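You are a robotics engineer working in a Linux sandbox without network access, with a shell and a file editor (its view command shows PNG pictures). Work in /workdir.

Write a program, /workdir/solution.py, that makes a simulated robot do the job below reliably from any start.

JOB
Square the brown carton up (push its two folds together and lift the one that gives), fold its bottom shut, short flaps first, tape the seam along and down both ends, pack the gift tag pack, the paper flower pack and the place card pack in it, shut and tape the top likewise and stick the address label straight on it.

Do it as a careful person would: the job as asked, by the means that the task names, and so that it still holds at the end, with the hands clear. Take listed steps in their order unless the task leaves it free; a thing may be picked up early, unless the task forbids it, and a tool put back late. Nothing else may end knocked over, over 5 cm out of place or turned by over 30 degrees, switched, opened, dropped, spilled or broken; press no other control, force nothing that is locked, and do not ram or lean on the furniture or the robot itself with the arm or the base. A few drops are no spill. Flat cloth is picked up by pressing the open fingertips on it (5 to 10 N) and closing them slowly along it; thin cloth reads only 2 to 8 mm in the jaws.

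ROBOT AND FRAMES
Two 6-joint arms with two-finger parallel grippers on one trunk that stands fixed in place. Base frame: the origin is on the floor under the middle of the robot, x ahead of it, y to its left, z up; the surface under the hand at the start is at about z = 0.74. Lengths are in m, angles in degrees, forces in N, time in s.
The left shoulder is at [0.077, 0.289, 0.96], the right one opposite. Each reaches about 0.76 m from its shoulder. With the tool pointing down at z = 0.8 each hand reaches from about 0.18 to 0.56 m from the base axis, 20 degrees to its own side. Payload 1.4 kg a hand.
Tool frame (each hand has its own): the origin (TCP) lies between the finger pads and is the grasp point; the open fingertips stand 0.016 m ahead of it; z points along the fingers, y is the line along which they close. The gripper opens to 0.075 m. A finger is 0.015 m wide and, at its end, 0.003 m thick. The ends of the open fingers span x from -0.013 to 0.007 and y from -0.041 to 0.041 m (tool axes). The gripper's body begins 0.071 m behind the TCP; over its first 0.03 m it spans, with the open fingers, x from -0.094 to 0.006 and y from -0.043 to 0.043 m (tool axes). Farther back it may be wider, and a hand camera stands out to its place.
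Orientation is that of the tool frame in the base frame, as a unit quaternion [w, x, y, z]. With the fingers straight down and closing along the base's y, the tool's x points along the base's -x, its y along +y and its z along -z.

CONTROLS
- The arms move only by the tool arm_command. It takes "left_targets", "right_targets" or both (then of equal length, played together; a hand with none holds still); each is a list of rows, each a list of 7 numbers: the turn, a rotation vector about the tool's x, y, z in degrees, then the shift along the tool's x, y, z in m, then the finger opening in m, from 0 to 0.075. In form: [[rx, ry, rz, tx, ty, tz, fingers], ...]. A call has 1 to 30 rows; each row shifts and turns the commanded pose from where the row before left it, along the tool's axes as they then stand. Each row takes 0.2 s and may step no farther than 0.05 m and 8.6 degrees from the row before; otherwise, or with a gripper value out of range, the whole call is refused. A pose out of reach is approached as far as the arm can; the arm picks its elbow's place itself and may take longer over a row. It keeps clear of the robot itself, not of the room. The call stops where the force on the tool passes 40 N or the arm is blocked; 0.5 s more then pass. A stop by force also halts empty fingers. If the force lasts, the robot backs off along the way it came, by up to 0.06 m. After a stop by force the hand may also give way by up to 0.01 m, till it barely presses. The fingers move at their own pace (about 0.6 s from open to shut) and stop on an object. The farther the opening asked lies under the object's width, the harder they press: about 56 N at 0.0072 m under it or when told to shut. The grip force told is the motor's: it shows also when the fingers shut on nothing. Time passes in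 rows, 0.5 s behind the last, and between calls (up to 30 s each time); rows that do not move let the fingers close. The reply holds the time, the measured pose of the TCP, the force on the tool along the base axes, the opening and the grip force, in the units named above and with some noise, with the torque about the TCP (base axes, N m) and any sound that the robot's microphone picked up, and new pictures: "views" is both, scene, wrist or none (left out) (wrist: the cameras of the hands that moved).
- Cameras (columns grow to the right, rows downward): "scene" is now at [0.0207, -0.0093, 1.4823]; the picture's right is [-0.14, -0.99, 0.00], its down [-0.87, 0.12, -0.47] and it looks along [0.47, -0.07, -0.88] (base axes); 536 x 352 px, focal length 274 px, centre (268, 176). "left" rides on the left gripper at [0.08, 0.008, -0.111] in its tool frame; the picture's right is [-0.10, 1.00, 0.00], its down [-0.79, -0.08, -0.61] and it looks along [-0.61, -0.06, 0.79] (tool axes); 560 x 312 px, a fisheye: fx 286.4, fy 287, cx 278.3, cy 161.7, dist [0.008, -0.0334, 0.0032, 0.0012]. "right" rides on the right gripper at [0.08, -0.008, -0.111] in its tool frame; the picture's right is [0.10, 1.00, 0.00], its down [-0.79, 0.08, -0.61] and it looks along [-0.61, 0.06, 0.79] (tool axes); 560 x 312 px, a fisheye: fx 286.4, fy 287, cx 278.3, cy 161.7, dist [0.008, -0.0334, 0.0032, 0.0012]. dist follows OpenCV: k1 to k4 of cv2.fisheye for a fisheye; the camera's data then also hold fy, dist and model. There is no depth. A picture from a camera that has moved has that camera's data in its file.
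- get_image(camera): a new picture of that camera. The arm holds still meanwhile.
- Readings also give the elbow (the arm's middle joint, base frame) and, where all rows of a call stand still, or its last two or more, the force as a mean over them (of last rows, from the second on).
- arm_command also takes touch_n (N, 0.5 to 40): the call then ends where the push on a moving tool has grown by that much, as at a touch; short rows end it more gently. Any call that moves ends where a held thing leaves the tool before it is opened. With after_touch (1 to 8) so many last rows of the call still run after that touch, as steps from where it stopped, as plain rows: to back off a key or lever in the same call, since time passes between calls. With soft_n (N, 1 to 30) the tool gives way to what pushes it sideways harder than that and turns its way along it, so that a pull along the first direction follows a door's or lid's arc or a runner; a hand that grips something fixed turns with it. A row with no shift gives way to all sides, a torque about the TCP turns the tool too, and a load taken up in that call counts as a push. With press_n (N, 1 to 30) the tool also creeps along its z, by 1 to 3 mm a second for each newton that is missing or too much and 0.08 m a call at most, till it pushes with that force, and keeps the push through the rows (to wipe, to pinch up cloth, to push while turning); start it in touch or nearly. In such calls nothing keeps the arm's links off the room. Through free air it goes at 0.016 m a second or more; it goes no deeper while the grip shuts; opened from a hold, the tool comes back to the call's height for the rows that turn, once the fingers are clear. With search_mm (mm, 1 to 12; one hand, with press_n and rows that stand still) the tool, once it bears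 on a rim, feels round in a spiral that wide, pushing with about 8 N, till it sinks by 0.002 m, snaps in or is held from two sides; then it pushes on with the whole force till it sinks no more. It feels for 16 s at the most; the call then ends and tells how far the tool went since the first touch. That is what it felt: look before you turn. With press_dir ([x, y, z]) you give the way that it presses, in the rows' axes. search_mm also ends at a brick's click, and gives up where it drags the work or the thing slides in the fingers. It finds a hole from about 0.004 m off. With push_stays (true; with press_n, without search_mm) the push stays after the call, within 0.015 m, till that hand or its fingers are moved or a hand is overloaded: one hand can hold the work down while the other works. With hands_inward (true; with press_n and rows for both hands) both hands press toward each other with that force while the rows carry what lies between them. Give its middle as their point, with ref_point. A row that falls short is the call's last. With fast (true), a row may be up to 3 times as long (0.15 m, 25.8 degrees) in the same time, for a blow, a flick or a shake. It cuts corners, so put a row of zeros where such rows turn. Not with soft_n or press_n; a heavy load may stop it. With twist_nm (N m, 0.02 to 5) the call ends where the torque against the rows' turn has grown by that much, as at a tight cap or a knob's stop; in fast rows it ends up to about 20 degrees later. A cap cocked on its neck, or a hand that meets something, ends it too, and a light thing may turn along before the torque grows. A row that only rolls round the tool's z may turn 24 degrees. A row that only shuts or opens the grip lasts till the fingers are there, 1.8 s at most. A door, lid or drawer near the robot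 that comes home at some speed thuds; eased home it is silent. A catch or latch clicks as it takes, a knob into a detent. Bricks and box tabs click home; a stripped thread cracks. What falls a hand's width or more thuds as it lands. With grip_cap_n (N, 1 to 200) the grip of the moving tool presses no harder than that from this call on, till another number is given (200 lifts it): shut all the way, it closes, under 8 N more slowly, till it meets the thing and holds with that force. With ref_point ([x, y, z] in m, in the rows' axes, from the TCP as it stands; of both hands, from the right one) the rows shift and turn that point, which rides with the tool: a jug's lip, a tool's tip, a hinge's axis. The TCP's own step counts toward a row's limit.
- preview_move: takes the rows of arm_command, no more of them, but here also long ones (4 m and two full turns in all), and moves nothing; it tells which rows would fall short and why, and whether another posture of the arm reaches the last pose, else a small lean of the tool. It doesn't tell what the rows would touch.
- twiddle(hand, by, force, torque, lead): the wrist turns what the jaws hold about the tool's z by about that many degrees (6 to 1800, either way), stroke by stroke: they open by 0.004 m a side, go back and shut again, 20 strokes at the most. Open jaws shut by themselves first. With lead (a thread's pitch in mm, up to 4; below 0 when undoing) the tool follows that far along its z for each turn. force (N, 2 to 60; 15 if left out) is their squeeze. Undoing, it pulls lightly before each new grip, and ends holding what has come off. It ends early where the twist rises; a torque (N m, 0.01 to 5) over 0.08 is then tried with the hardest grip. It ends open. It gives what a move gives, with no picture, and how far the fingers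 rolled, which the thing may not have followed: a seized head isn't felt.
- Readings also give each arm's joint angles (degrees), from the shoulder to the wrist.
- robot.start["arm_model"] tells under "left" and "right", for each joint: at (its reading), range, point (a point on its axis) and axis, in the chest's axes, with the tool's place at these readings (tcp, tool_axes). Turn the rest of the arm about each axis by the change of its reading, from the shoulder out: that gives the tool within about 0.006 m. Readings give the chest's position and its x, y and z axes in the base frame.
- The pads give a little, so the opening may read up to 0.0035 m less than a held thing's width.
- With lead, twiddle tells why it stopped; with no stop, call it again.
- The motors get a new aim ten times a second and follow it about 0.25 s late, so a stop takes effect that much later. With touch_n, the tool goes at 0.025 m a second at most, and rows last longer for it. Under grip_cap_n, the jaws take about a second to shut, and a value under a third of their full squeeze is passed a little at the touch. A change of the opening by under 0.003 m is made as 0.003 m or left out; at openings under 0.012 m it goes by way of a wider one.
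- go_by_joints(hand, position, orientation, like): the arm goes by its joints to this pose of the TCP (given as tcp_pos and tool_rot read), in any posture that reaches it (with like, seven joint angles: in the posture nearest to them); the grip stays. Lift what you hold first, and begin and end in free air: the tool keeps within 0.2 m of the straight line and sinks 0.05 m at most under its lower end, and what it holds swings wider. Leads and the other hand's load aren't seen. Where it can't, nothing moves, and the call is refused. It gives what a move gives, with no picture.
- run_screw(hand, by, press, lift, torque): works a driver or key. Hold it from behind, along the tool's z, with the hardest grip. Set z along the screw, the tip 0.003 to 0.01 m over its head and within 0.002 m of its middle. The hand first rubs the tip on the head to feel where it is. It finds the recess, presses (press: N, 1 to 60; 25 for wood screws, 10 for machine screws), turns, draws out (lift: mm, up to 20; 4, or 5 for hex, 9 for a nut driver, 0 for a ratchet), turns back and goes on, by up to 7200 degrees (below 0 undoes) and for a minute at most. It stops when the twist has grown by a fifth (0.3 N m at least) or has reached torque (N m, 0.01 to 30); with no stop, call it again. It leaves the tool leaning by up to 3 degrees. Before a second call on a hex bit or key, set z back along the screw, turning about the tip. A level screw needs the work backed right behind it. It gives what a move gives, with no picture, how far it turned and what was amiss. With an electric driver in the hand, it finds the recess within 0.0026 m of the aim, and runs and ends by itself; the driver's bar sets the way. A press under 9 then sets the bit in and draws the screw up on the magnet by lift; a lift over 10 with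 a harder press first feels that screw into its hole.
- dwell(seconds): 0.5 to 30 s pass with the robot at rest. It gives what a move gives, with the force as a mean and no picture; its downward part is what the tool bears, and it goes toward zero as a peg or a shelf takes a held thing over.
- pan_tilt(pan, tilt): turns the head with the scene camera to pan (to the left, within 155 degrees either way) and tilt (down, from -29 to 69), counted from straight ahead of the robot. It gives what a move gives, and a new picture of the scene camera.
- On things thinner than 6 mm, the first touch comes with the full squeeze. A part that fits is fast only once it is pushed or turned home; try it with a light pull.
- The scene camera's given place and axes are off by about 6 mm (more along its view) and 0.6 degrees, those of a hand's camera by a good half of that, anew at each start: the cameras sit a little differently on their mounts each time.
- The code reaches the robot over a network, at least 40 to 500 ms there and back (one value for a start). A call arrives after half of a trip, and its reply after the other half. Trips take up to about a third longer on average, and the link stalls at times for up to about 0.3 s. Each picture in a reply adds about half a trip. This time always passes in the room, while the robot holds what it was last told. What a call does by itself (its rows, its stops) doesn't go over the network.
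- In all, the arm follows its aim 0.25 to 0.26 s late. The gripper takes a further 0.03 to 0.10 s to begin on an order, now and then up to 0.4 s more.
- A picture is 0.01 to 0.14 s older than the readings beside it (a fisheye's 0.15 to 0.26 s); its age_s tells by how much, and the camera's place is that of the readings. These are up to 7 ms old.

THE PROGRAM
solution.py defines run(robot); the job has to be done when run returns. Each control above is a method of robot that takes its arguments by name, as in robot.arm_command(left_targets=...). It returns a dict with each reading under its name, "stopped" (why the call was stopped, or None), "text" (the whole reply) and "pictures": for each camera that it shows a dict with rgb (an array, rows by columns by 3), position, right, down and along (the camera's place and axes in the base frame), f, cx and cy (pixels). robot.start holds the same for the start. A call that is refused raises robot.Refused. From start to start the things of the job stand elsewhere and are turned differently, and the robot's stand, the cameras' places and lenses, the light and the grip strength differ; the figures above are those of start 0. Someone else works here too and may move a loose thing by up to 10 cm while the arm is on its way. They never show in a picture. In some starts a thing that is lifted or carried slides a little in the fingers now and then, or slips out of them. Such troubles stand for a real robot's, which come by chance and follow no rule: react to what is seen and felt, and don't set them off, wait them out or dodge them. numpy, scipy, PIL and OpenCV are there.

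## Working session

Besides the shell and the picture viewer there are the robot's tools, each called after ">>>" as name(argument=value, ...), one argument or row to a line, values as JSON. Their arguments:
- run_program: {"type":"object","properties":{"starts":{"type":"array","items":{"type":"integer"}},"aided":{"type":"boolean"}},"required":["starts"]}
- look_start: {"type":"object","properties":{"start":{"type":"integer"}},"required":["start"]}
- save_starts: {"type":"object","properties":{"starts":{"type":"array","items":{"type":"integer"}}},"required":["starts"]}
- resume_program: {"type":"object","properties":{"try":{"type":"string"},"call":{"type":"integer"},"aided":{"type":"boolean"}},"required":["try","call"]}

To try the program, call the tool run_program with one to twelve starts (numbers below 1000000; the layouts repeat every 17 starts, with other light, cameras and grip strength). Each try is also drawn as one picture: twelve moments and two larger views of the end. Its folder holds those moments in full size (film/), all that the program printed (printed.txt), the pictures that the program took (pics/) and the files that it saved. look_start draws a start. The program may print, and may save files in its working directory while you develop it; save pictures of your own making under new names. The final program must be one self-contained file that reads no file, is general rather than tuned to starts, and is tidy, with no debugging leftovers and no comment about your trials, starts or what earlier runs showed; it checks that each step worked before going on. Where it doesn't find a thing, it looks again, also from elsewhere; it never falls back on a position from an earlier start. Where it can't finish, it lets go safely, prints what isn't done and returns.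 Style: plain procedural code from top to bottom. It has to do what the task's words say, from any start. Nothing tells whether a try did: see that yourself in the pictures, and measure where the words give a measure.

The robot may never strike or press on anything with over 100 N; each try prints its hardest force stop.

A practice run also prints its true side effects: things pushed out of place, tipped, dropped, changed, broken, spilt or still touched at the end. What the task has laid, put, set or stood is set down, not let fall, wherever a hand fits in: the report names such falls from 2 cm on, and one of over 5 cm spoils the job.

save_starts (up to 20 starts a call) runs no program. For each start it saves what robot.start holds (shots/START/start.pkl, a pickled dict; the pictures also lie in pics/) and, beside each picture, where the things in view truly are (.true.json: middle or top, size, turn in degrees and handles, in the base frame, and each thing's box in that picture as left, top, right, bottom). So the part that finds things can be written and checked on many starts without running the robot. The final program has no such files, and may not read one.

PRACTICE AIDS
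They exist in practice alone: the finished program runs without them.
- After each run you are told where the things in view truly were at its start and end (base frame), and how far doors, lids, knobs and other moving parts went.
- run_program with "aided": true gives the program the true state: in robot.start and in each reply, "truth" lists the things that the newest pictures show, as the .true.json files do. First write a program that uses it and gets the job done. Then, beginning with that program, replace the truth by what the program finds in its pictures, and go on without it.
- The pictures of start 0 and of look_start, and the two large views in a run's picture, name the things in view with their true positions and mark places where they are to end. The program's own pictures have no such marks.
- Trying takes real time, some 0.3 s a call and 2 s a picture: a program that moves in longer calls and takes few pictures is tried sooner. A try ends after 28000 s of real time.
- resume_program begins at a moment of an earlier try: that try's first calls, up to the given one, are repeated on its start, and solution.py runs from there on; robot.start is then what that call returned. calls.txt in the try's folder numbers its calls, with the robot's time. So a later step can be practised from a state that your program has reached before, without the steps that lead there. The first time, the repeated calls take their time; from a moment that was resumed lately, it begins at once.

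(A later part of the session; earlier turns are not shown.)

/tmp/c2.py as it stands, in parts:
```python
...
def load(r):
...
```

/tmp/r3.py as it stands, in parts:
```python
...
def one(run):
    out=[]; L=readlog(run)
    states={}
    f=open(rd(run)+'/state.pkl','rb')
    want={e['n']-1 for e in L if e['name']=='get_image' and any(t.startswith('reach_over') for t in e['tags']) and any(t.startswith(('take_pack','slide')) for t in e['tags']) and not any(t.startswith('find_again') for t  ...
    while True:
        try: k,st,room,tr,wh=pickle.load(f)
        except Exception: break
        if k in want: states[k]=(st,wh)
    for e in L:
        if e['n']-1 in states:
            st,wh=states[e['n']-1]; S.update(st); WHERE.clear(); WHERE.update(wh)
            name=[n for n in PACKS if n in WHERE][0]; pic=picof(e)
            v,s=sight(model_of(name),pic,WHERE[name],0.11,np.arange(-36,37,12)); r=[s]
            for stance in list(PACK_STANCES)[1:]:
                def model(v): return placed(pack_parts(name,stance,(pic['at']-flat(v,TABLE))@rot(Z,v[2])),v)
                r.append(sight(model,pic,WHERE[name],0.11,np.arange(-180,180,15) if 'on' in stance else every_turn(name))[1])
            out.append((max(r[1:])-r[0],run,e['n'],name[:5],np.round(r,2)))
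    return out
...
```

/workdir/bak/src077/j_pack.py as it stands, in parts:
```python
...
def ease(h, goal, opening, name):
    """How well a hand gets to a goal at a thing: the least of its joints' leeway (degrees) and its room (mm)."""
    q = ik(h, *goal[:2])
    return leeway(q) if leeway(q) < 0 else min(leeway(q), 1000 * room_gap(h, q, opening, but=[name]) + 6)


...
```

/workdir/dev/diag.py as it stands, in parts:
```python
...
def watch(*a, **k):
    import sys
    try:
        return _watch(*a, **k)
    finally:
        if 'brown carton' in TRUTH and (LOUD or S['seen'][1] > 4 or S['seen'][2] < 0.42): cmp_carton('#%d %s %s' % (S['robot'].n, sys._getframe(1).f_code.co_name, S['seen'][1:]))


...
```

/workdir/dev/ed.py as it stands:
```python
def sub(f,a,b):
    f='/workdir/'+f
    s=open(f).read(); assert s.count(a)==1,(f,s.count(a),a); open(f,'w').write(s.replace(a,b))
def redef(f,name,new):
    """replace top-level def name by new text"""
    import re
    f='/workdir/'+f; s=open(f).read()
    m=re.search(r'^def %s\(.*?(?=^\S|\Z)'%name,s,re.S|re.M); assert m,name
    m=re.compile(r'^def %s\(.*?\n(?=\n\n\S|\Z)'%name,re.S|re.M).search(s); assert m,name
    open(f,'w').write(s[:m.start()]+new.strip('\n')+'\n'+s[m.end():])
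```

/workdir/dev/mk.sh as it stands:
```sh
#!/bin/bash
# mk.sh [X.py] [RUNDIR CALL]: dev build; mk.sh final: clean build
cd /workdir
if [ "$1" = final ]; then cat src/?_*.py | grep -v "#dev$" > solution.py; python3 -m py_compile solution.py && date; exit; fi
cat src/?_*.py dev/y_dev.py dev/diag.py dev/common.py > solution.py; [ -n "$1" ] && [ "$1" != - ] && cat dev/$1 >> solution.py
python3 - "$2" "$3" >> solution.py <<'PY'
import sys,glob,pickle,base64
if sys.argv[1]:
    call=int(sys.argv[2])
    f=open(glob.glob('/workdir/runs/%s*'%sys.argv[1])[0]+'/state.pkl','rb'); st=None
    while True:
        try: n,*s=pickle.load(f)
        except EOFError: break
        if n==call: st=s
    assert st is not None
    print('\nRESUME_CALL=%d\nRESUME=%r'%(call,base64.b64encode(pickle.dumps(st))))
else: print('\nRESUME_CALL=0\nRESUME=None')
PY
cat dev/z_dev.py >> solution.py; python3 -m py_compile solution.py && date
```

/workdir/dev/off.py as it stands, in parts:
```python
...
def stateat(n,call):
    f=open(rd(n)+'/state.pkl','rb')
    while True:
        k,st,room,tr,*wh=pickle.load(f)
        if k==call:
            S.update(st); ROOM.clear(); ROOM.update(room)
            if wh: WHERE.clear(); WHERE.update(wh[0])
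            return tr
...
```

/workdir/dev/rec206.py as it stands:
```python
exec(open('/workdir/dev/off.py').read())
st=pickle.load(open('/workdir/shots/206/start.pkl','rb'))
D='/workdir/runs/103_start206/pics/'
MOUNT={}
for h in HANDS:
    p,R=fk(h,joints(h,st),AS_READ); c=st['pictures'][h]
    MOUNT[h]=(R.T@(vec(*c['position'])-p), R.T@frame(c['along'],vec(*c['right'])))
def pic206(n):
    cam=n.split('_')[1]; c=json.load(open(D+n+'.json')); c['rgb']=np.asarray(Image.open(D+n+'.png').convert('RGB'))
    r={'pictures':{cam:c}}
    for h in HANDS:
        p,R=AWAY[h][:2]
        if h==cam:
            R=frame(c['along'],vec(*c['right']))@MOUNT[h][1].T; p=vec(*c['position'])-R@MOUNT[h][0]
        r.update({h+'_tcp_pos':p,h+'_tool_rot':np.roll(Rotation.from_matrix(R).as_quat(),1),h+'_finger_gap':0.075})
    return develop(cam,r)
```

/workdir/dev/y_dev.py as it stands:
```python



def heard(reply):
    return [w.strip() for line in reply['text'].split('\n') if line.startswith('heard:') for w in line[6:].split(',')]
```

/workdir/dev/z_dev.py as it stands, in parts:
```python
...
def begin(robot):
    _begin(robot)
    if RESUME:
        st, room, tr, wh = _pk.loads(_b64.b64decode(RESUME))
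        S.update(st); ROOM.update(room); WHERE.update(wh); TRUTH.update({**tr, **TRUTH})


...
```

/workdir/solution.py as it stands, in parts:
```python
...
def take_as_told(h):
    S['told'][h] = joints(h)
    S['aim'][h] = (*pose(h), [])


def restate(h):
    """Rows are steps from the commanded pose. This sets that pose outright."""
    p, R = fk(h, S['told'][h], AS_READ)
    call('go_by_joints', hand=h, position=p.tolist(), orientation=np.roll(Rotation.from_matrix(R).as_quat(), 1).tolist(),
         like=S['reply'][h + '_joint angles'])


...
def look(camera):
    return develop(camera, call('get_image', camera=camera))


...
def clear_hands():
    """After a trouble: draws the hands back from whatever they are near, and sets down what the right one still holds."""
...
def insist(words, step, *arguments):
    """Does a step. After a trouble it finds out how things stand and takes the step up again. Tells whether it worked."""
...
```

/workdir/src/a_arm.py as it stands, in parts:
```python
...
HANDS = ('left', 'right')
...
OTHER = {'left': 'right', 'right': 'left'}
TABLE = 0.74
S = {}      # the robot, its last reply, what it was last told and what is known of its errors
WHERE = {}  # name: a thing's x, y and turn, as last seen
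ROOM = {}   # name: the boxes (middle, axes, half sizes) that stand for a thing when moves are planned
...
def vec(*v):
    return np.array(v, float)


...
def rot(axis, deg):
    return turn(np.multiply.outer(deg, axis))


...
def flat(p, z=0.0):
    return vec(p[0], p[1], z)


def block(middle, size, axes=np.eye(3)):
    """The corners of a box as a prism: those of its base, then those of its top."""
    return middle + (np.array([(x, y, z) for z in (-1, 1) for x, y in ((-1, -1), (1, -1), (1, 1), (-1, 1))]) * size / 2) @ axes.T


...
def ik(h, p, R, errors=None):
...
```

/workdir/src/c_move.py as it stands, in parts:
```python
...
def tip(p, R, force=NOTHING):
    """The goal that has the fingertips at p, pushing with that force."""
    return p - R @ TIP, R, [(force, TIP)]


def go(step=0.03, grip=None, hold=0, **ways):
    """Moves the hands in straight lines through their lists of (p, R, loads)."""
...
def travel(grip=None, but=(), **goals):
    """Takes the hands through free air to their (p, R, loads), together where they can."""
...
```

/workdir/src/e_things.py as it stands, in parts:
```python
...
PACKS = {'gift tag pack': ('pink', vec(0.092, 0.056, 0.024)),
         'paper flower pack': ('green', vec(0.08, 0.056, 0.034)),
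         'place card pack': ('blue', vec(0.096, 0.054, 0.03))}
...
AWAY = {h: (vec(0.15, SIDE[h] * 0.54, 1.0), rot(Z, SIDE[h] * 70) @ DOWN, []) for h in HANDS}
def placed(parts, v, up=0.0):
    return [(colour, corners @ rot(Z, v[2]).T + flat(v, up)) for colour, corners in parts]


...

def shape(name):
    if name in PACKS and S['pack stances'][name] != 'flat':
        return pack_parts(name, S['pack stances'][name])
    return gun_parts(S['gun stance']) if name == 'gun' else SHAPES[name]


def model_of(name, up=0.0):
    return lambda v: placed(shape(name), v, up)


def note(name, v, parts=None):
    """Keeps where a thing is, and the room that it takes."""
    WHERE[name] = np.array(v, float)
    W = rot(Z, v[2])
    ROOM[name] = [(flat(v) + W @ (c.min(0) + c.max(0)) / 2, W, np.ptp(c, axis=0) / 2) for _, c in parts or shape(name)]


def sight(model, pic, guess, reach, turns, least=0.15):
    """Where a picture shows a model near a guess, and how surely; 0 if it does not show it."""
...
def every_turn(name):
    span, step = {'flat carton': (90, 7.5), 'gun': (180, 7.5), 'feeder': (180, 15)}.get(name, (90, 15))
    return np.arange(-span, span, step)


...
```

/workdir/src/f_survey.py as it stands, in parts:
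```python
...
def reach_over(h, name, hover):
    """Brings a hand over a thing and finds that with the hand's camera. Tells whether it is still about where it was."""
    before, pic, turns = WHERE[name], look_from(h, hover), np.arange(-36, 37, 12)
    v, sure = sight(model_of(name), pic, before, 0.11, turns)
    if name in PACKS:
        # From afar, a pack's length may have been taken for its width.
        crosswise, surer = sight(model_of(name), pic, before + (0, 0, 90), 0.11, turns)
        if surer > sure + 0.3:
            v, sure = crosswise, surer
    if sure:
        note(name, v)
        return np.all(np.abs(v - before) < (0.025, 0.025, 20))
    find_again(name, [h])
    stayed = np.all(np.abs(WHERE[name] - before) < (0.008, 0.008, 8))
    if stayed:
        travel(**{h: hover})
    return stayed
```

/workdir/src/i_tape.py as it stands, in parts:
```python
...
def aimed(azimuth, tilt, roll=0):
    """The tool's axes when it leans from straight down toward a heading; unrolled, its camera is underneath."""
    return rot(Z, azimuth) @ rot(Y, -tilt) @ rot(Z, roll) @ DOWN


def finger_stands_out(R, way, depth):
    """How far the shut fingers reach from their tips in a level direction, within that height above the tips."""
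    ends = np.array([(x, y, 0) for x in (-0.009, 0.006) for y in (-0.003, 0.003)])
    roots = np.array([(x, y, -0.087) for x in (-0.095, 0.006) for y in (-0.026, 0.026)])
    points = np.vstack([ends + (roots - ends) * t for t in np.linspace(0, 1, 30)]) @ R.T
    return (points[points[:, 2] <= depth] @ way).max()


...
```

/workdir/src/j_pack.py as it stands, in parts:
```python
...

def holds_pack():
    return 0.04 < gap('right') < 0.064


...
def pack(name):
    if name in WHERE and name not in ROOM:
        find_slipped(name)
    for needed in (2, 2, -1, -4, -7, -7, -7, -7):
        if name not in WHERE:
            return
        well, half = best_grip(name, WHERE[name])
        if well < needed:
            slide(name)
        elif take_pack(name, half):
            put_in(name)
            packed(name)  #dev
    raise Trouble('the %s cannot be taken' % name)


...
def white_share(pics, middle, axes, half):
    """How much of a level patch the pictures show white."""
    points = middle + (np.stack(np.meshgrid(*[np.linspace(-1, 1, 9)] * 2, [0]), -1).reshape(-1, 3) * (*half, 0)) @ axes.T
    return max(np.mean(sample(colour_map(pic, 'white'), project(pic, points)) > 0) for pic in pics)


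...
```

```bash
cd /workdir; cp bak/src103/*.py src/; cat > /tmp/e3.py <<'E'
exec(open('/workdir/dev/ed.py').read())
sub('src/e_things.py',"""def shape(name):
""","""def standing_parts(name, height, view=Y):
    \"\"\"The tray, lid and print of a pack on its side or end, the hindmost first. The lid is at the origin, the tray toward y.\"\"\"
    colour, (length, width, thickness) = PACKS[name]
    parts = [(kind, block(vec(0, y * thickness, TABLE + height / 2), vec(length + width - height, thickness, height) * share))
             for kind, y, share in ((None, 0.5, (1, 0.34, 1)), (colour, 0, (1, 0.66, 1)), (None, -0.33, (0.8, 0.01, 0.8)))]
    return parts if view[1] < 0 else parts[::-1]


def shape(name):
""")
sub('src/f_survey.py',"""            v, sure = crosswise, surer
""","""            v, sure = crosswise, surer
        standing, height, surer = sight_standing(name, pic)
        if surer > max(1.2, sure + 0.4):
            topple_pack(name, standing, height)
            return False
""")
sub('src/j_pack.py',"""def holds_pack():
""","""def sight_standing(name, pic):
    \"\"\"Where a picture shows a pack standing on its side or end, how high, and how surely.\"\"\"
    def standing(height):
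        def model(v):
            return placed(standing_parts(name, height, (pic['at'] - flat(v)) @ rot(Z, v[2])), v)
        return *sight(model, pic, WHERE[name], 0.11, np.arange(-180, 180, 15)), height

    def white_tray(v):
        return white_share([pic], flat(v, TABLE + height) + rot(Z, v[2]) @ Y * thickness / 2, rot(Z, v[2]), (0.022, 0.002))
    length, width, thickness = PACKS[name][1]
    v, sure, height = max(standing(width), standing(length), key=lambda seen: seen[1])
    return max(v, v + (0, 0, 180), key=white_tray), height, sure


def topple_pack(name, v, height):
    \"\"\"Pushes a pack that stands over onto its tray. The fingertips rise with its face.\"\"\"
    def goals(R):
        face = flat(v, TABLE + height) - way * (thickness / 3 + finger_stands_out(R, way, 0.016))
        return [tip(face + way * on + Z * up, R) for on, up in ((-0.02, 0.04), (-0.012, -0.013), (0.04, -0.003), (0.02, 0.05))]

    def handiness(h, R):
        return min(10, *(ease(h, goal, 0.0, [name]) for goal in goals(R))) - 200 * finger_stands_out(R, way, 0.03) - 3 * R[2, 2]
    way, thickness = rot(Z, v[2]) @ Y, PACKS[name][1][2]
    note(name, v, standing_parts(name, height))
    h, R = max(((h, aimed(azimuth, tilt, roll)) for h in HANDS for azimuth in range(-180, 180, 30) for tilt in (5, 30)
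                for roll in (0, 90, -90)), key=lambda choice: handiness(*choice))
    print('topple', h, v.round(3), height, round(handiness(h, R), 1))  #dev
    above, before, beyond, back = goals(R)
    travel(**{OTHER[h]: AWAY[OTHER[h]]})
    travel(grip=0.0, **{h: above})
    go(**{h: [before]}, step=0.02)
    go(**{h: [beyond, back]}, step=0.01)
    note(name, v + way * (thickness * 2 / 3 + height / 2) + (0, 0, 90 * (height > PACKS[name][1][1])))
    travel(grip=0.075, **{h: AWAY[h]})


def holds_pack():
""")
sub('src/j_pack.py',"(2, 2, -1, -4, -7, -7, -7, -7)","(2, 2, -1, -4, -7, -7, -7, -7)")
E
python3 /tmp/e3.py; cat > /tmp/r2.py <<'E'
exec(open('/workdir/dev/rec206.py').read())
S.update(pickle.load(open('/tmp/cal206.pkl','rb')))
name='gift tag pack'; ims=[]
for n in '293_right 302_right 306_right 310_left 316_left 321_left 332_right 336_right 344_scene 350_right 354_left 360_right 364_left 369_right 399_left 443_left'.split():
    pic=pic206(n); out=[]; t0=time.time()
    WHERE[name]=vec(0.27,0.02,55)
    v,s=sight(model_of(name),pic,WHERE[name],0.11,every_turn(name))
    u,hh,t=sight_standing(name,pic)
    print(n,'%.2f %.2f'%(s,t),(u*(1000,1000,1)).round().astype(int),hh,'%.1fs'%(time.time()-t0))
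E
python3 /tmp/r2.py; python3 - <<'E'
s=open('/tmp/r3.py').read()
a=s.index("            for stance in list"); b=s.index("            out.append")
s=s[:a]+"            r[0]=max(r[0],sight(model_of(name),pic,WHERE[name]+(0,0,90),0.11,np.arange(-36,37,12))[1]); r.append(sight_standing(name,pic)[2])\n"+s[b:]
open('/tmp/r3.py','w').write(s)
E
time timeout 250 python3 /tmp/r3.py
```

```text
293_right 1.69 1.04 [264   7  57] 0.056 0.3s
302_right 1.02 1.71 [255 -21 207] 0.092 0.5s
306_right 0.86 1.84 [258 -24 207] 0.056 0.4s
310_left 0.88 1.69 [258 -25 208] 0.056 0.5s
316_left 0.85 1.34 [263 -19 207] 0.092 0.5s
321_left 0.73 1.82 [257 -26 207] 0.056 0.4s
332_right 0.86 1.78 [299 -13 207] 0.056 0.5s
336_right 0.88 1.91 [300 -13 207] 0.056 0.4s
344_scene 0.77 1.37 [303 -16 210] 0.056 0.4s
350_right 0.83 1.85 [299 -12 207] 0.056 0.5s
354_left 1.09 1.93 [299 -14 207] 0.056 0.4s
360_right 0.86 1.85 [299 -12 207] 0.056 0.5s
364_left 0.83 1.93 [300 -14 207] 0.056 0.4s
369_right 0.89 1.73 [300 -13 207] 0.056 0.4s
399_left 0.86 1.92 [300 -14 207] 0.056 0.5s
443_left 0.86 1.93 [300 -14 207] 0.056 0.4s
175 [0.    1.24  1.475 1.6  ]
0.04 102_start127 266 gift  [1.26 1.3 ]
0.01 100_start114 365 place [1.1  1.11]
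0.00 102_start131 345 place [0. 0.]
-0.00 102_start128 398 place [1.24 1.24]
-0.01 100_start106 329 place [1.29 1.28]
-0.04 102_start134 278 gift  [1.3  1.26]
-0.05 102_start132 295 place [1.04 1.  ]
-0.13 102_start122 306 place [1.31 1.18]
-0.16 102_start120 258 gift  [1.14 0.98]
-0.21 102_start134 306 paper [1.39 1.18]
-0.22 100_start106 306 paper [1.48 1.26]
-0.22 100_start110 364 place [1.47 1.25]
-0.22 100_start106 293 gift  [1.56 1.33]
-0.23 100_start108 338 place [1.59 1.36]
real	0m36.110s
user	1m2.030s
sys	0m0.372s
```

```bash
cd /workdir; cat > /tmp/e4.py <<'E'
exec(open('/workdir/dev/ed.py').read())
s=open('src/e_things.py').read()
a=s.index('def standing_parts'); b=s.index('def shape(name)')
s=s[:a]+'''def standing_parts(name, view=Y):
    """The tray, lid and print of a pack that stands on its side, the hindmost first. The lid is at the origin, the tray toward y."""
    colour, (length, width, thickness) = PACKS[name]
    parts = [(kind, block(vec(0, y * thickness, TABLE + width / 2), vec(length, thickness, width) * share))
             for kind, y, share in ((None, 0.5, (1, 0.34, 1)), (colour, 0, (1, 0.66, 1)), (None, -0.33, (0.84, 0.01, 0.76)))]
    return parts if view[1] < 0 else parts[::-1]


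'''+s[b:]
open('src/e_things.py','w').write(s)
sub('src/f_survey.py',"""        standing, height, surer = sight_standing(name, pic)
        if surer > max(1.2, sure + 0.4):
            topple_pack(name, standing, height)
""","""        standing, surer = sight_standing(name, pic)
        if surer > max(1.2, sure + 0.35):
            topple_pack(name, standing)
""")
sub('src/f_survey.py','''Tells whether it is still about where it was."""''','''Tells whether it is still about where it was.

    A pack that has tipped onto its side is laid flat again."""''')
s=open('src/j_pack.py').read()
a=s.index('def sight_standing'); b=s.index('def holds_pack')
s=s[:a]+'''def sight_standing(name, pic):
    """Where a picture shows a pack standing on its side, and how surely."""
    def model(v):
        return placed(standing_parts(name, (pic['at'] - flat(v)) @ rot(Z, v[2])), v)

    def white_tray(v):
        return white_share([pic], flat(v, TABLE + height) + rot(Z, v[2]) @ Y * thickness / 2, rot(Z, v[2]), (0.022, 0.002))
    _, height, thickness = PACKS[name][1]
    v, sure = sight(model, pic, WHERE[name], 0.11, np.arange(-180, 180, 15))
    return max(v, v + (0, 0, 180), key=white_tray), sure


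def topple_pack(name, v):
    """Pushes a pack that stands on its side over onto its tray. The fingertips rise with its face."""
    def goals(R):
        face = flat(v, TABLE + height) - way * (thickness / 3 + finger_stands_out(R, way, 0.016))
        return [tip(face + way * on + Z * up, R) for on, up in ((-0.02, 0.04), (-0.012, -0.013), (0.04, -0.003), (0.02, 0.05))]

    def handiness(h, R):
        return min(10, *(ease(h, goal, 0.0, [name]) for goal in goals(R))) - 200 * finger_stands_out(R, way, 0.03) - 3 * R[2, 2]
    way, (_, height, thickness) = rot(Z, v[2]) @ Y, PACKS[name][1]
    note(name, v, standing_parts(name))
    h, R = max(((h, aimed(azimuth, tilt, roll)) for h in HANDS for azimuth in range(-180, 180, 30) for tilt in (5, 30)
                for roll in (0, 90, -90)), key=lambda choice: handiness(*choice))
    print('topple', h, v.round(3), round(handiness(h, R), 1))  #dev
    above, before, beyond, back = goals(R)
    travel(**{OTHER[h]: AWAY[OTHER[h]]})
    travel(grip=0.0, **{h: above})
    go(**{h: [before]}, step=0.02)
    go(**{h: [beyond, back]}, step=0.01)
    note(name, v + way * (thickness * 2 / 3 + height / 2))
    travel(**{h: AWAY[h]})


'''+s[b:]
open('src/j_pack.py','w').write(s)
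E
python3 /tmp/e4.py; cat dev/job.py | head -30
cat > /tmp/mkstate.py <<'E'
exec(open('/workdir/dev/rec206.py').read())
import base64
stateat('090_start53',370)
print(S.keys(), WHERE)
S.update(pickle.load(open('/tmp/cal206.pkl','rb')))
note('gift tag pack',vec(0.260,0.034,56))
stt={k:v for k,v in S.items() if k not in ('robot','reply')}
os.makedirs('/workdir/runs/103_start206x',exist_ok=True)
os.makedirs('/tmp/st',exist_ok=True)
open('/tmp/st/blob','wb').write(base64.b64encode(pickle.dumps([stt,dict(ROOM),{},dict(WHERE)])))
os.rmdir('/workdir/runs/103_start206x')
# dry check of the choice for many places
S['told']={h:ik(h,*AWAY[h][:2]) for h in HANDS}
def travel(**k): pass
def go(**k): pass
for v in ([0.258,-0.025,207],[0.3,-0.013,207],[0.3,0.05,27],[0.33,0.05,100],[0.33,0.05,280],[0.45,0.03,0],[0.45,0.03,180],[0.22,0.05,-90],[0.25,-0.1,0]):
    t0=time.time(); topple_pack('gift tag pack',vec(*v))
print(time.time()-t0)
E
python3 /tmp/mkstate.py
```

```text
def tru(r=None):
    r = r or shot('scene')
    T = {t['name']: t for t in r['truth']}
    S.setdefault('T', {}).update(T)
    return T


def report(tag=''):
    T = tru()
    a = [t['now'] if 'back' not in n else 180 - t['now'] for n, t in T.items() if n.endswith('wall')]
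    fl = ['%s%s %.0f' % (n.split()[2][0], n.split()[3][0].upper(), t['now']) for n, t in T.items() if 'flap' in n]
    c = T.get('brown carton', {})
    print('   ', tag, 'wall', np.round(a[:1], 1), c.get('centre'), c.get('yaw'), c.get('tilt'), 'in', T.get('brown carton inside', {}).get('top'), ' '.join(sorted(fl, key=lambda s: s[1] + s[0])),
          [t for n, t in T.items() if 'tape' in n and 'gun' not in n])
    return T


PARK_G = rot(Z, 35)
PARK_O = vec(0.36, -0.58, 0.769) - PARK_G @ vec(-0.2, 0.033, 0)


def park_gun():
    t = S['T']['blue tape gun']
    G = rot(Z, t['yaw'])
    o = np.array(t['centre']) + G @ vec(0.141, -0.05, 0)
    hold = vec(-0.213, 0.033, -0.005)
    p0, p1 = o + G @ hold, PARK_O + PARK_G @ hold
    go(right=[(p0 + Z * 0.09, G @ DOWN, 0.06), (p0, G @ DOWN)])
dict_keys(['errors', 'held', 'guesses', 'colours', 'mount', 'grip', 'sounds', 'gun stance', 'pack stances', 'told', 'aim', 'attempt', 'seen', 'table edge', 'parking', 'gun home', 'gun grip', 'level', 'stance', 'spot', 'strips']) {'flat carton': array([ 0.4103, -0.2409, -3.6373]), 'gun': array([ 0.5621, -0.5479, 32.5559]), 'feeder': array([ 0.5539,  0.0912, -7.8155]), 'gift tag pack': array([ 0.263 ,  0.0324, 55.3928]), 'paper flower pack': array([ 0.29  ,  0.1594, 64.925 ]), 'place card pack': array([  0.4139,   0.1459, -15.4877]), 'carton': array([  0.4219,  -0.2058,   0.1228,   3.2385,  -8.469 , -11.4606, -23.3155, -24.1542])}
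topple right [  0.258  -0.025 207.   ] 11.2
topple right [  0.3    -0.013 207.   ] 11.2
topple right [ 0.3   0.05 27.  ] 12.0
topple left [  0.33   0.05 100.  ] 11.5
topple left [  0.33   0.05 280.  ] 11.9
topple left [0.45 0.03 0.  ] 10.1
topple left [  0.45   0.03 180.  ] 10.1
topple right [  0.22   0.05 -90.  ] -3.8
topple left [ 0.25 -0.1   0.  ] 11.3
0.2041778564453125
```

```bash
cd /workdir; cat > dev/tp.py <<'E'


def run(robot):
    begin(robot)
    for h in HANDS[::-1]:
        take_as_told(h); restate(h)
    S['grip'] = dict.fromkeys(HANDS, 0.075)
    S['attempt'] = 0
    clear_hands()
    travel(**AWAY)
    watch(turns=(-30, -15, 0, 15, 30), enough=0.7, trust=0)
    print(WHERE['carton'])
    print(insist('packing the gift tag pack', pack, 'gift tag pack'))
    travel(**AWAY)
    look('scene')
E
cat > dev/mktp.sh <<'E'
cd /workdir
cat src/?_*.py dev/y_dev.py dev/diag.py dev/common.py dev/tp.py > solution.py
printf "\nRESUME_CALL=272\nRESUME=b'%s'\n" "$(cat /tmp/st/blob)" >> solution.py
cat dev/z_dev.py >> solution.py; python3 -m py_compile solution.py && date
E
bash dev/mktp.sh
```

```text
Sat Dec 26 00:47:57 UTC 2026
```

>>> resume_program(
  try="103_start206",
  call=272,
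  aided=true,
)

```text
start 206: the program ran to its end; ended at 613 s after 45 calls; force stops 0; side effects: none; picture: runs/105_start206/film.png
truly, at the start (base frame, m): brown carton middle [0.396, -0.131, 0.742], turned -94.0 degrees; gift tag pack middle [0.262, 0.032, 0.752], turned 57.0 degrees; brown carton inside top [0.357, -0.128, 0.818], turned -94.0 degrees; paper flower pack middle [0.288, 0.159, 0.757], turned -113.0 degrees; place card pack middle [0.409, 0.145, 0.755], turned 158.0 degrees; address label middle [0.524, 0.097, 0.815], turned -92.0 degrees; brown carton left bottom flap middle [0.319, -0.09, 0.748], turned to 0.0 degrees (shut 90.0, open 0.0); brown carton front bottom flap middle [0.313, -0.125, 0.742], turned to 0.0 degrees (shut 90.0, open 0.0); brown carton left wall middle [0.399, -0.096, 0.748], turned to 2.0 degrees (shut 90.0, open 0.0); brown carton back bottom flap middle [0.302, -0.275, 0.751], turned to 0.0 degrees (shut 90.0, open 0.0); brown carton back wall middle [0.385, -0.281, 0.751], turned to 178.0 degrees (shut 90.0, open 0.0); brown carton left top flap middle [0.479, -0.102, 0.748], turned to 0.0 degrees (shut 90.0, open 0.0); brown carton front top flap middle [0.48, -0.138, 0.742], turned to 0.0 degrees (shut 90.0, open 0.0); brown carton back top flap middle [0.469, -0.287, 0.751], turned to 0.0 degrees (shut 90.0, open 0.0); label feeder middle [0.557, 0.096, 0.777], turned -92.0 degrees; blue tape gun middle [0.397, -0.48, 0.769], turned 3.0 degrees
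truly, at the end (base frame, m): brown carton middle [0.348, -0.213, 0.787], turned 90.0 degrees; gift tag pack middle [0.465, -0.205, 0.759], turned -89.0 degrees; paper flower pack middle [0.288, 0.159, 0.757], turned -113.0 degrees; place card pack middle [0.409, 0.145, 0.755], turned 158.0 degrees; address label middle [0.524, 0.097, 0.815], turned -92.0 degrees; blue tape gun middle [0.412, -0.542, 0.769], turned 37.0 degrees; brown carton left top flap middle [0.425, -0.336, 0.865], turned to -22.0 degrees (shut 90.0, open 0.0); brown carton front top flap middle [0.342, -0.213, 0.871], turned to -9.0 degrees (shut 90.0, open 0.0); brown carton left wall middle [0.425, -0.322, 0.787], turned to 87.4 degrees (shut 90.0, open 0.0)
truly, parts that move: brown carton left bottom flap turns from 90 (shut) to 0 (open) degrees: 0 at the start, 0 to 152.9 on the way, 89.9 at the end; brown carton front bottom flap turns from 90 (shut) to 0 (open) degrees: 0 at the start, -27.4 to 90.4 on the way, 90.3 at the end; brown carton left wall turns from 90 (shut) to 0 (open) degrees: 2 at the start, 2 to 135 on the way, 87.4 at the end; brown carton back bottom flap turns from 90 (shut) to 0 (open) degrees: 0 at the start, -30.1 to 90.3 on the way, 90.1 at the end; brown carton back wall turns from 90 (shut) to 0 (open) degrees: 178 at the start, 45 to 178 on the way, 92.6 at the end; brown carton left top flap turns from 90 (shut) to 0 (open) degrees: 0 at the start, -45.1 to 1.5 on the way, -22 at the end; brown carton front top flap turns from 90 (shut) to 0 (open) degrees: 0 at the start, -22.8 to 2.6 on the way, -9 at the end; brown carton back top flap turns from 90 (shut) to 0 (open) degrees: 0 at the start, -28.4 to 15.3 on the way, -12.1 at the end
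[  0.4203  -0.2065  -0.1914   3.6148  -8.4666 -11.4313 -22.567  -24.0525]
topple right [  0.258  -0.024 207.054] 11.2
#292 gift t err [-3  4] -0.9 [0.91 0.78] [  0.279  -0.063 207.054]
set 1 seen [46.  2.] -89 (0.86, np.float64(0.49)) [45, 2, 19] -89.0 0 #315 pack 
True
```

```bash
cd /workdir; dev/mk.sh final; grep -c "#dev" solution.py; awk 'length>140' solution.py; diff bak/final103.py solution.py; cp solution.py bak/final106.py; mkdir -p bak/src106; cp src/*.py bak/src106/; python3 -m pyflakes solution.py 2>&1 | head
```

```text
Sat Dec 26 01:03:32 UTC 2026
0
719a720,727
> def standing_parts(name, view=Y):
>     """The tray, lid and print of a pack that stands on its side, the hindmost first. The lid is at the origin, the tray toward y."""
>     colour, (length, width, thickness) = PACKS[name]
>     parts = [(kind, block(vec(0, y * thickness, TABLE + width / 2), vec(length, thickness, width) * share))
>              for kind, y, share in ((None, 0.5, (1, 0.34, 1)), (colour, 0, (1, 0.66, 1)), (None, -0.33, (0.84, 0.01, 0.76)))]
>     return parts if view[1] < 0 else parts[::-1]
> 
> 
934c942,944
<     """Brings a hand over a thing and finds that with the hand's camera. Tells whether it is still about where it was."""
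---
>     """Brings a hand over a thing and finds that with the hand's camera. Tells whether it is still about where it was.
> 
>     A pack that has tipped onto its side is laid flat again."""
941a952,955
>         standing, surer = sight_standing(name, pic)
>         if surer > max(1.2, sure + 0.35):
>             topple_pack(name, standing)
>             return False
1798a1813,1845
> 
> 
> def sight_standing(name, pic):
>     """Where a picture shows a pack standing on its side, and how surely."""
>     def model(v):
>         return placed(standing_parts(name, (pic['at'] - flat(v)) @ rot(Z, v[2])), v)
> 
>     def white_tray(v):
>         return white_share([pic], flat(v, TABLE + height) + rot(Z, v[2]) @ Y * thickness / 2, rot(Z, v[2]), (0.022, 0.002))
>     _, height, thickness = PACKS[name][1]
>     v, sure = sight(model, pic, WHERE[name], 0.11, np.arange(-180, 180, 15))
>     return max(v, v + (0, 0, 180), key=white_tray), sure
> 
> 
> def topple_pack(name, v):
>     """Pushes a pack that stands on its side over onto its tray. The fingertips rise with its face."""
>     def goals(R):
>         face = flat(v, TABLE + height) - way * (thickness / 3 + finger_stands_out(R, way, 0.016))
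>         return [tip(face + way * on + Z * up, R) for on, up in ((-0.02, 0.04), (-0.012, -0.013), (0.04, -0.003), (0.02, 0.05))]
> 
>     def handiness(h, R):
>         return min(10, *(ease(h, goal, 0.0, [name]) for goal in goals(R))) - 200 * finger_stands_out(R, way, 0.03) - 3 * R[2, 2]
>     way, (_, height, thickness) = rot(Z, v[2]) @ Y, PACKS[name][1]
>     note(name, v, standing_parts(name))
>     h, R = max(((h, aimed(azimuth, tilt, roll)) for h in HANDS for azimuth in range(-180, 180, 30) for tilt in (5, 30)
>                 for roll in (0, 90, -90)), key=lambda choice: handiness(*choice))
>     above, before, beyond, back = goals(R)
>     travel(**{OTHER[h]: AWAY[OTHER[h]]})
>     travel(grip=0.0, **{h: above})
>     go(**{h: [before]}, step=0.02)
>     go(**{h: [beyond, back]}, step=0.01)
>     note(name, v + way * (thickness * 2 / 3 + height / 2))
>     travel(**{h: AWAY[h]})
python3.13: No module named pyflakes
```

>>> run_program(
  starts=[212,213,214,215,216,217,218,219,220,221,222,223],
  aided=false,
)

```text
start 212: the program ran to its end; ended at 1013 s after 488 calls; force stops 0; side effects: none; picture: runs/106_start212/film.png
truly, at the start (base frame, m): brown carton middle [0.303, -0.14, 0.742], turned -86.0 degrees; gift tag pack middle [0.221, 0.04, 0.752], turned -95.0 degrees; brown carton inside top [0.263, -0.142, 0.818], turned -86.0 degrees; paper flower pack middle [0.212, 0.163, 0.757], turned -102.0 degrees; place card pack middle [0.328, 0.085, 0.755], turned 113.0 degrees; address label middle [0.483, 0.095, 0.815], turned -79.0 degrees; brown carton left wall middle [0.3, -0.104, 0.748], turned to 2.0 degrees (shut 90.0, open 0.0); brown carton front bottom flap middle [0.219, -0.145, 0.742], turned to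 0.0 degrees (shut 90.0, open 0.0); brown carton left bottom flap middle [0.221, -0.11, 0.748], turned to 0.0 degrees (shut 90.0, open 0.0); brown carton back wall middle [0.312, -0.289, 0.751], turned to 178.0 degrees (shut 90.0, open 0.0); brown carton left top flap middle [0.38, -0.099, 0.748], turned to 0.0 degrees (shut 90.0, open 0.0); brown carton back bottom flap middle [0.228, -0.294, 0.751], turned to 0.0 degrees (shut 90.0, open 0.0); brown carton front top flap middle [0.386, -0.134, 0.742], turned to 0.0 degrees (shut 90.0, open 0.0); label feeder middle [0.516, 0.102, 0.777], turned -79.0 degrees; brown carton back top flap middle [0.396, -0.284, 0.751], turned to 0.0 degrees (shut 90.0, open 0.0); blue tape gun middle [0.364, -0.493, 0.769], turned -4.0 degrees
truly, at the end (base frame, m): brown carton middle [0.512, -0.159, 0.787], turned -86.0 degrees; brown carton inside top [0.435, -0.165, 0.748], turned -86.0 degrees; address label middle [0.41, -0.166, 0.835], turned -176.0 degrees; blue tape gun middle [0.366, -0.494, 0.769], turned -3.0 degrees; brown carton right wall middle [0.444, -0.279, 0.787], turned to 88.3 degrees (shut 90.0, open 0.0); brown carton right top flap middle [0.44, -0.241, 0.829], turned to 90.0 degrees (shut 90.0, open 0.0)
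truly, parts that move: brown carton left wall turns from 90 (shut) to 0 (open) degrees: 2 at the start, 2 to 135 on the way, 88.3 at the end; brown carton front bottom flap turns from 90 (shut) to 0 (open) degrees: 0 at the start, -25.2 to 90.4 on the way, 90.2 at the end; brown carton left bottom flap turns from 90 (shut) to 0 (open) degrees: 0 at the start, 0 to 150.9 on the way, 89.7 at the end; brown carton back wall turns from 90 (shut) to 0 (open) degrees: 178 at the start, 45 to 178 on the way, 91.7 at the end; brown carton left top flap turns from 90 (shut) to 0 (open) degrees: 0 at the start, -46.7 to 149.2 on the way, 89.9 at the end; brown carton back bottom flap turns from 90 (shut) to 0 (open) degrees: 0 at the start, -29.2 to 90.4 on the way, 90.1 at the end; brown carton front top flap turns from 90 (shut) to 0 (open) degrees: 0 at the start, -21.3 to 90.3 on the way, 90.2 at the end; brown carton back top flap turns from 90 (shut) to 0 (open) degrees: 0 at the start, -30.3 to 90.3 on the way, 90.2 at the end
The job is done.

start 213: the program ran to its end; ended at 733 s after 309 calls; force stops 0; side effects: order carton back top is still touched; picture: runs/106_start213/film.png
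truly, at the start (base frame, m): brown carton middle [0.499, -0.193, 0.742], turned -118.0 degrees; gift tag pack middle [0.366, -0.004, 0.752], turned -171.0 degrees; brown carton inside top [0.464, -0.175, 0.818], turned -118.0 degrees; paper flower pack middle [0.404, 0.136, 0.757], turned -117.0 degrees; place card pack middle [0.512, 0.03, 0.755], turned -94.0 degrees; address label middle [0.621, 0.046, 0.815], turned -59.0 degrees; brown carton front bottom flap middle [0.425, -0.154, 0.742], turned to 0.0 degrees (shut 90.0, open 0.0); brown carton back bottom flap middle [0.355, -0.287, 0.751], turned to 0.0 degrees (shut 90.0, open 0.0); brown carton left bottom flap middle [0.445, -0.125, 0.748], turned to 0.0 degrees (shut 90.0, open 0.0); brown carton right bottom flap middle [0.342, -0.32, 0.744], turned to -0.0 degrees (shut 90.0, open 0.0); brown carton back wall middle [0.429, -0.326, 0.751], turned to 178.0 degrees (shut 90.0, open 0.0); brown carton left wall middle [0.515, -0.162, 0.748], turned to 2.0 degrees (shut 90.0, open 0.0); brown carton front top flap middle [0.573, -0.232, 0.742], turned to 0.0 degrees (shut 90.0, open 0.0); brown carton back top flap middle [0.503, -0.365, 0.751], turned to 0.0 degrees (shut 90.0, open 0.0); brown carton left top flap middle [0.586, -0.199, 0.748], turned to 0.0 degrees (shut 90.0, open 0.0); label feeder middle [0.649, 0.063, 0.777], turned -59.0 degrees
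truly, at the end (base frame, m): brown carton middle [0.319, -0.214, 0.749], turned 91.0 degrees; gift tag pack middle [0.366, -0.004, 0.752], turned -171.0 degrees; paper flower pack middle [0.404, 0.136, 0.757], turned -117.0 degrees; place card pack middle [0.512, 0.03, 0.755], turned -94.0 degrees; address label middle [0.621, 0.046, 0.815], turned -59.0 degrees; brown carton left top flap middle [0.221, -0.327, 0.799], turned to -0.0 degrees (shut 90.0, open 0.0); brown carton left wall middle [0.297, -0.326, 0.823], turned to 89.4 degrees (shut 90.0, open 0.0); brown carton back top flap middle [0.193, -0.214, 0.87], turned to 0.9 degrees (shut 90.0, open 0.0); blue tape gun middle [0.411, -0.543, 0.769], turned 36.0 degrees; brown carton back wall middle [0.273, -0.213, 0.895], turned to 90.6 degrees (shut 90.0, open 0.0); brown carton back bottom flap middle [0.329, -0.212, 0.873], turned to 88.4 degrees (shut 90.0, open 0.0); brown carton front top flap middle [0.239, -0.215, 0.724], turned to 0.1 degrees (shut 90.0, open 0.0)
truly, parts that move: brown carton front bottom flap turns from 90 (shut) to 0 (open) degrees: 0 at the start, -24 to 90.4 on the way, 90.3 at the end; brown carton back bottom flap turns from 90 (shut) to 0 (open) degrees: 0 at the start, -31.7 to 90.4 on the way, 88.4 at the end; brown carton left bottom flap turns from 90 (shut) to 0 (open) degrees: 0 at the start, 0 to 151.9 on the way, 90 at the end; brown carton right bottom flap turns from 90 (shut) to 0 (open) degrees: -0 at the start, -0 to 153 on the way, 90 at the end; brown carton back wall turns from 90 (shut) to 0 (open) degrees: 178 at the start, 45 to 178 on the way, 90.6 at the end; brown carton left wall turns from 90 (shut) to 0 (open) degrees: 2 at the start, 2 to 135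 on the way, 89.4 at the end; brown carton front top flap turns from 90 (shut) to 0 (open) degrees: 0 at the start, -1.3 to 2.6 on the way, 0.1 at the end; brown carton back top flap turns from 90 (shut) to 0 (open) degrees: 0 at the start, -0.5 to 1.6 on the way, 0.9 at the end
Trouble in tipping the carton over: the carton does not look as it should
Trouble in tipping the carton over: the carton does not look as it should
Trouble in tipping the carton over: the carton does not look as it should
Trouble in tipping the carton over: the carton does not look as it should
Not done: tipping the carton over; standing it on its bottom; spreading the top flaps; packing the gift tag pack; packing the paper flower pack; packing the place card pack; looking the packed carton over; folding the top shut; taping one half of the top; turning the carton round for the top; taping the other half of the top; sticking the label on; putting the tape gun back.

start 214: the program ran to its end; ended at 502 s after 224 calls; force stops 0; side effects: none; picture: runs/106_start214/film.png
truly, at the start (base frame, m): brown carton middle [0.458, -0.274, 0.742], turned -79.0 degrees; gift tag pack middle [0.345, -0.056, 0.752], turned -29.0 degrees; brown carton inside top [0.419, -0.282, 0.818], turned -79.0 degrees; paper flower pack middle [0.305, 0.096, 0.757], turned 27.0 degrees; place card pack middle [0.433, 0.087, 0.755], turned -105.0 degrees; address label middle [0.572, 0.095, 0.815], turned -84.0 degrees; brown carton left bottom flap middle [0.373, -0.255, 0.748], turned to 0.0 degrees (shut 90.0, open 0.0); brown carton front bottom flap middle [0.375, -0.29, 0.742], turned to 0.0 degrees (shut 90.0, open 0.0); brown carton left wall middle [0.451, -0.24, 0.748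], turned to 2.0 degrees (shut 90.0, open 0.0); brown carton left top flap middle [0.529, -0.224, 0.748], turned to 0.0 degrees (shut 90.0, open 0.0); brown carton back bottom flap middle [0.404, -0.437, 0.751], turned to 0.0 degrees (shut 90.0, open 0.0); brown carton front top flap middle [0.54, -0.258, 0.742], turned to 0.0 degrees (shut 90.0, open 0.0); brown carton back wall middle [0.486, -0.421, 0.751], turned to 178.0 degrees (shut 90.0, open 0.0); brown carton back top flap middle [0.569, -0.405, 0.751], turned to 0.0 degrees (shut 90.0, open 0.0)
truly, at the end (base frame, m): brown carton middle [0.54, -0.216, 0.861], turned 129.0 degrees; gift tag pack middle [0.345, -0.056, 0.752], turned -29.0 degrees; brown carton inside top [0.48, -0.264, 0.901], turned 129.0 degrees; paper flower pack middle [0.305, 0.096, 0.757], turned 27.0 degrees; place card pack middle [0.433, 0.087, 0.755], turned -105.0 degrees; address label middle [0.572, 0.095, 0.815], turned -84.0 degrees; blue tape gun middle [0.408, -0.541, 0.769], turned 36.0 degrees; brown carton back wall middle [0.417, -0.307, 0.861], turned to 92.6 degrees (shut 90.0, open 0.0); brown carton back bottom flap middle [0.446, -0.283, 0.907], turned to 90.2 degrees (shut 90.0, open 0.0); brown carton back top flap middle [0.417, -0.307, 0.778], turned to 0.5 degrees (shut 90.0, open 0.0); brown carton right bottom flap middle [0.431, -0.205, 0.903], turned to 90.6 degrees (shut 90.0, open 0.0); brown carton left bottom flap middle [0.526, -0.318, 0.902], turned to 91.3 degrees (shut 90.0, open 0.0)
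truly, parts that move: brown carton left bottom flap turns from 90 (shut) to 0 (open) degrees: 0 at the start, 0 to 152.7 on the way, 91.3 at the end; brown carton front bottom flap turns from 90 (shut) to 0 (open) degrees: 0 at the start, -23.4 to 90.4 on the way, 90.2 at the end; brown carton left wall turns from 90 (shut) to 0 (open) degrees: 2 at the start, 2 to 135 on the way, 87.4 at the end; brown carton left top flap turns from 90 (shut) to 0 (open) degrees: 0 at the start, 0 to 0 on the way, -0 at the end; brown carton back bottom flap turns from 90 (shut) to 0 (open) degrees: 0 at the start, -28.5 to 90.4 on the way, 90.2 at the end; brown carton front top flap turns from 90 (shut) to 0 (open) degrees: 0 at the start, -2.4 to 3.7 on the way, 0.7 at the end; brown carton back wall turns from 90 (shut) to 0 (open) degrees: 178 at the start, 45 to 178 on the way, 92.6 at the end; brown carton back top flap turns from 90 (shut) to 0 (open) degrees: 0 at the start, 0 to 2.3 on the way, 0.5 at the end
Trouble in turning the carton round for the bottom: a move is out of reach
Trouble in turning the carton round for the bottom: a move is out of reach
Trouble in turning the carton round for the bottom: a move is out of reach
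Trouble in turning the carton round for the bottom: a move is out of reach
Not done: turning the carton round for the bottom; taping the other half of the bottom; tipping the carton over; standing it on its bottom; spreading the top flaps; packing the gift tag pack; packing the paper flower pack; packing the place card pack; looking the packed carton over; folding the top shut; taping one half of the top; turning the carton round for the top; taping the other half of the top; sticking the label on; putting the tape gun back.

start 215: the program ran to its end; ended at 923 s after 467 calls; force stops 0; side effects: none; picture: runs/106_start215/film.png
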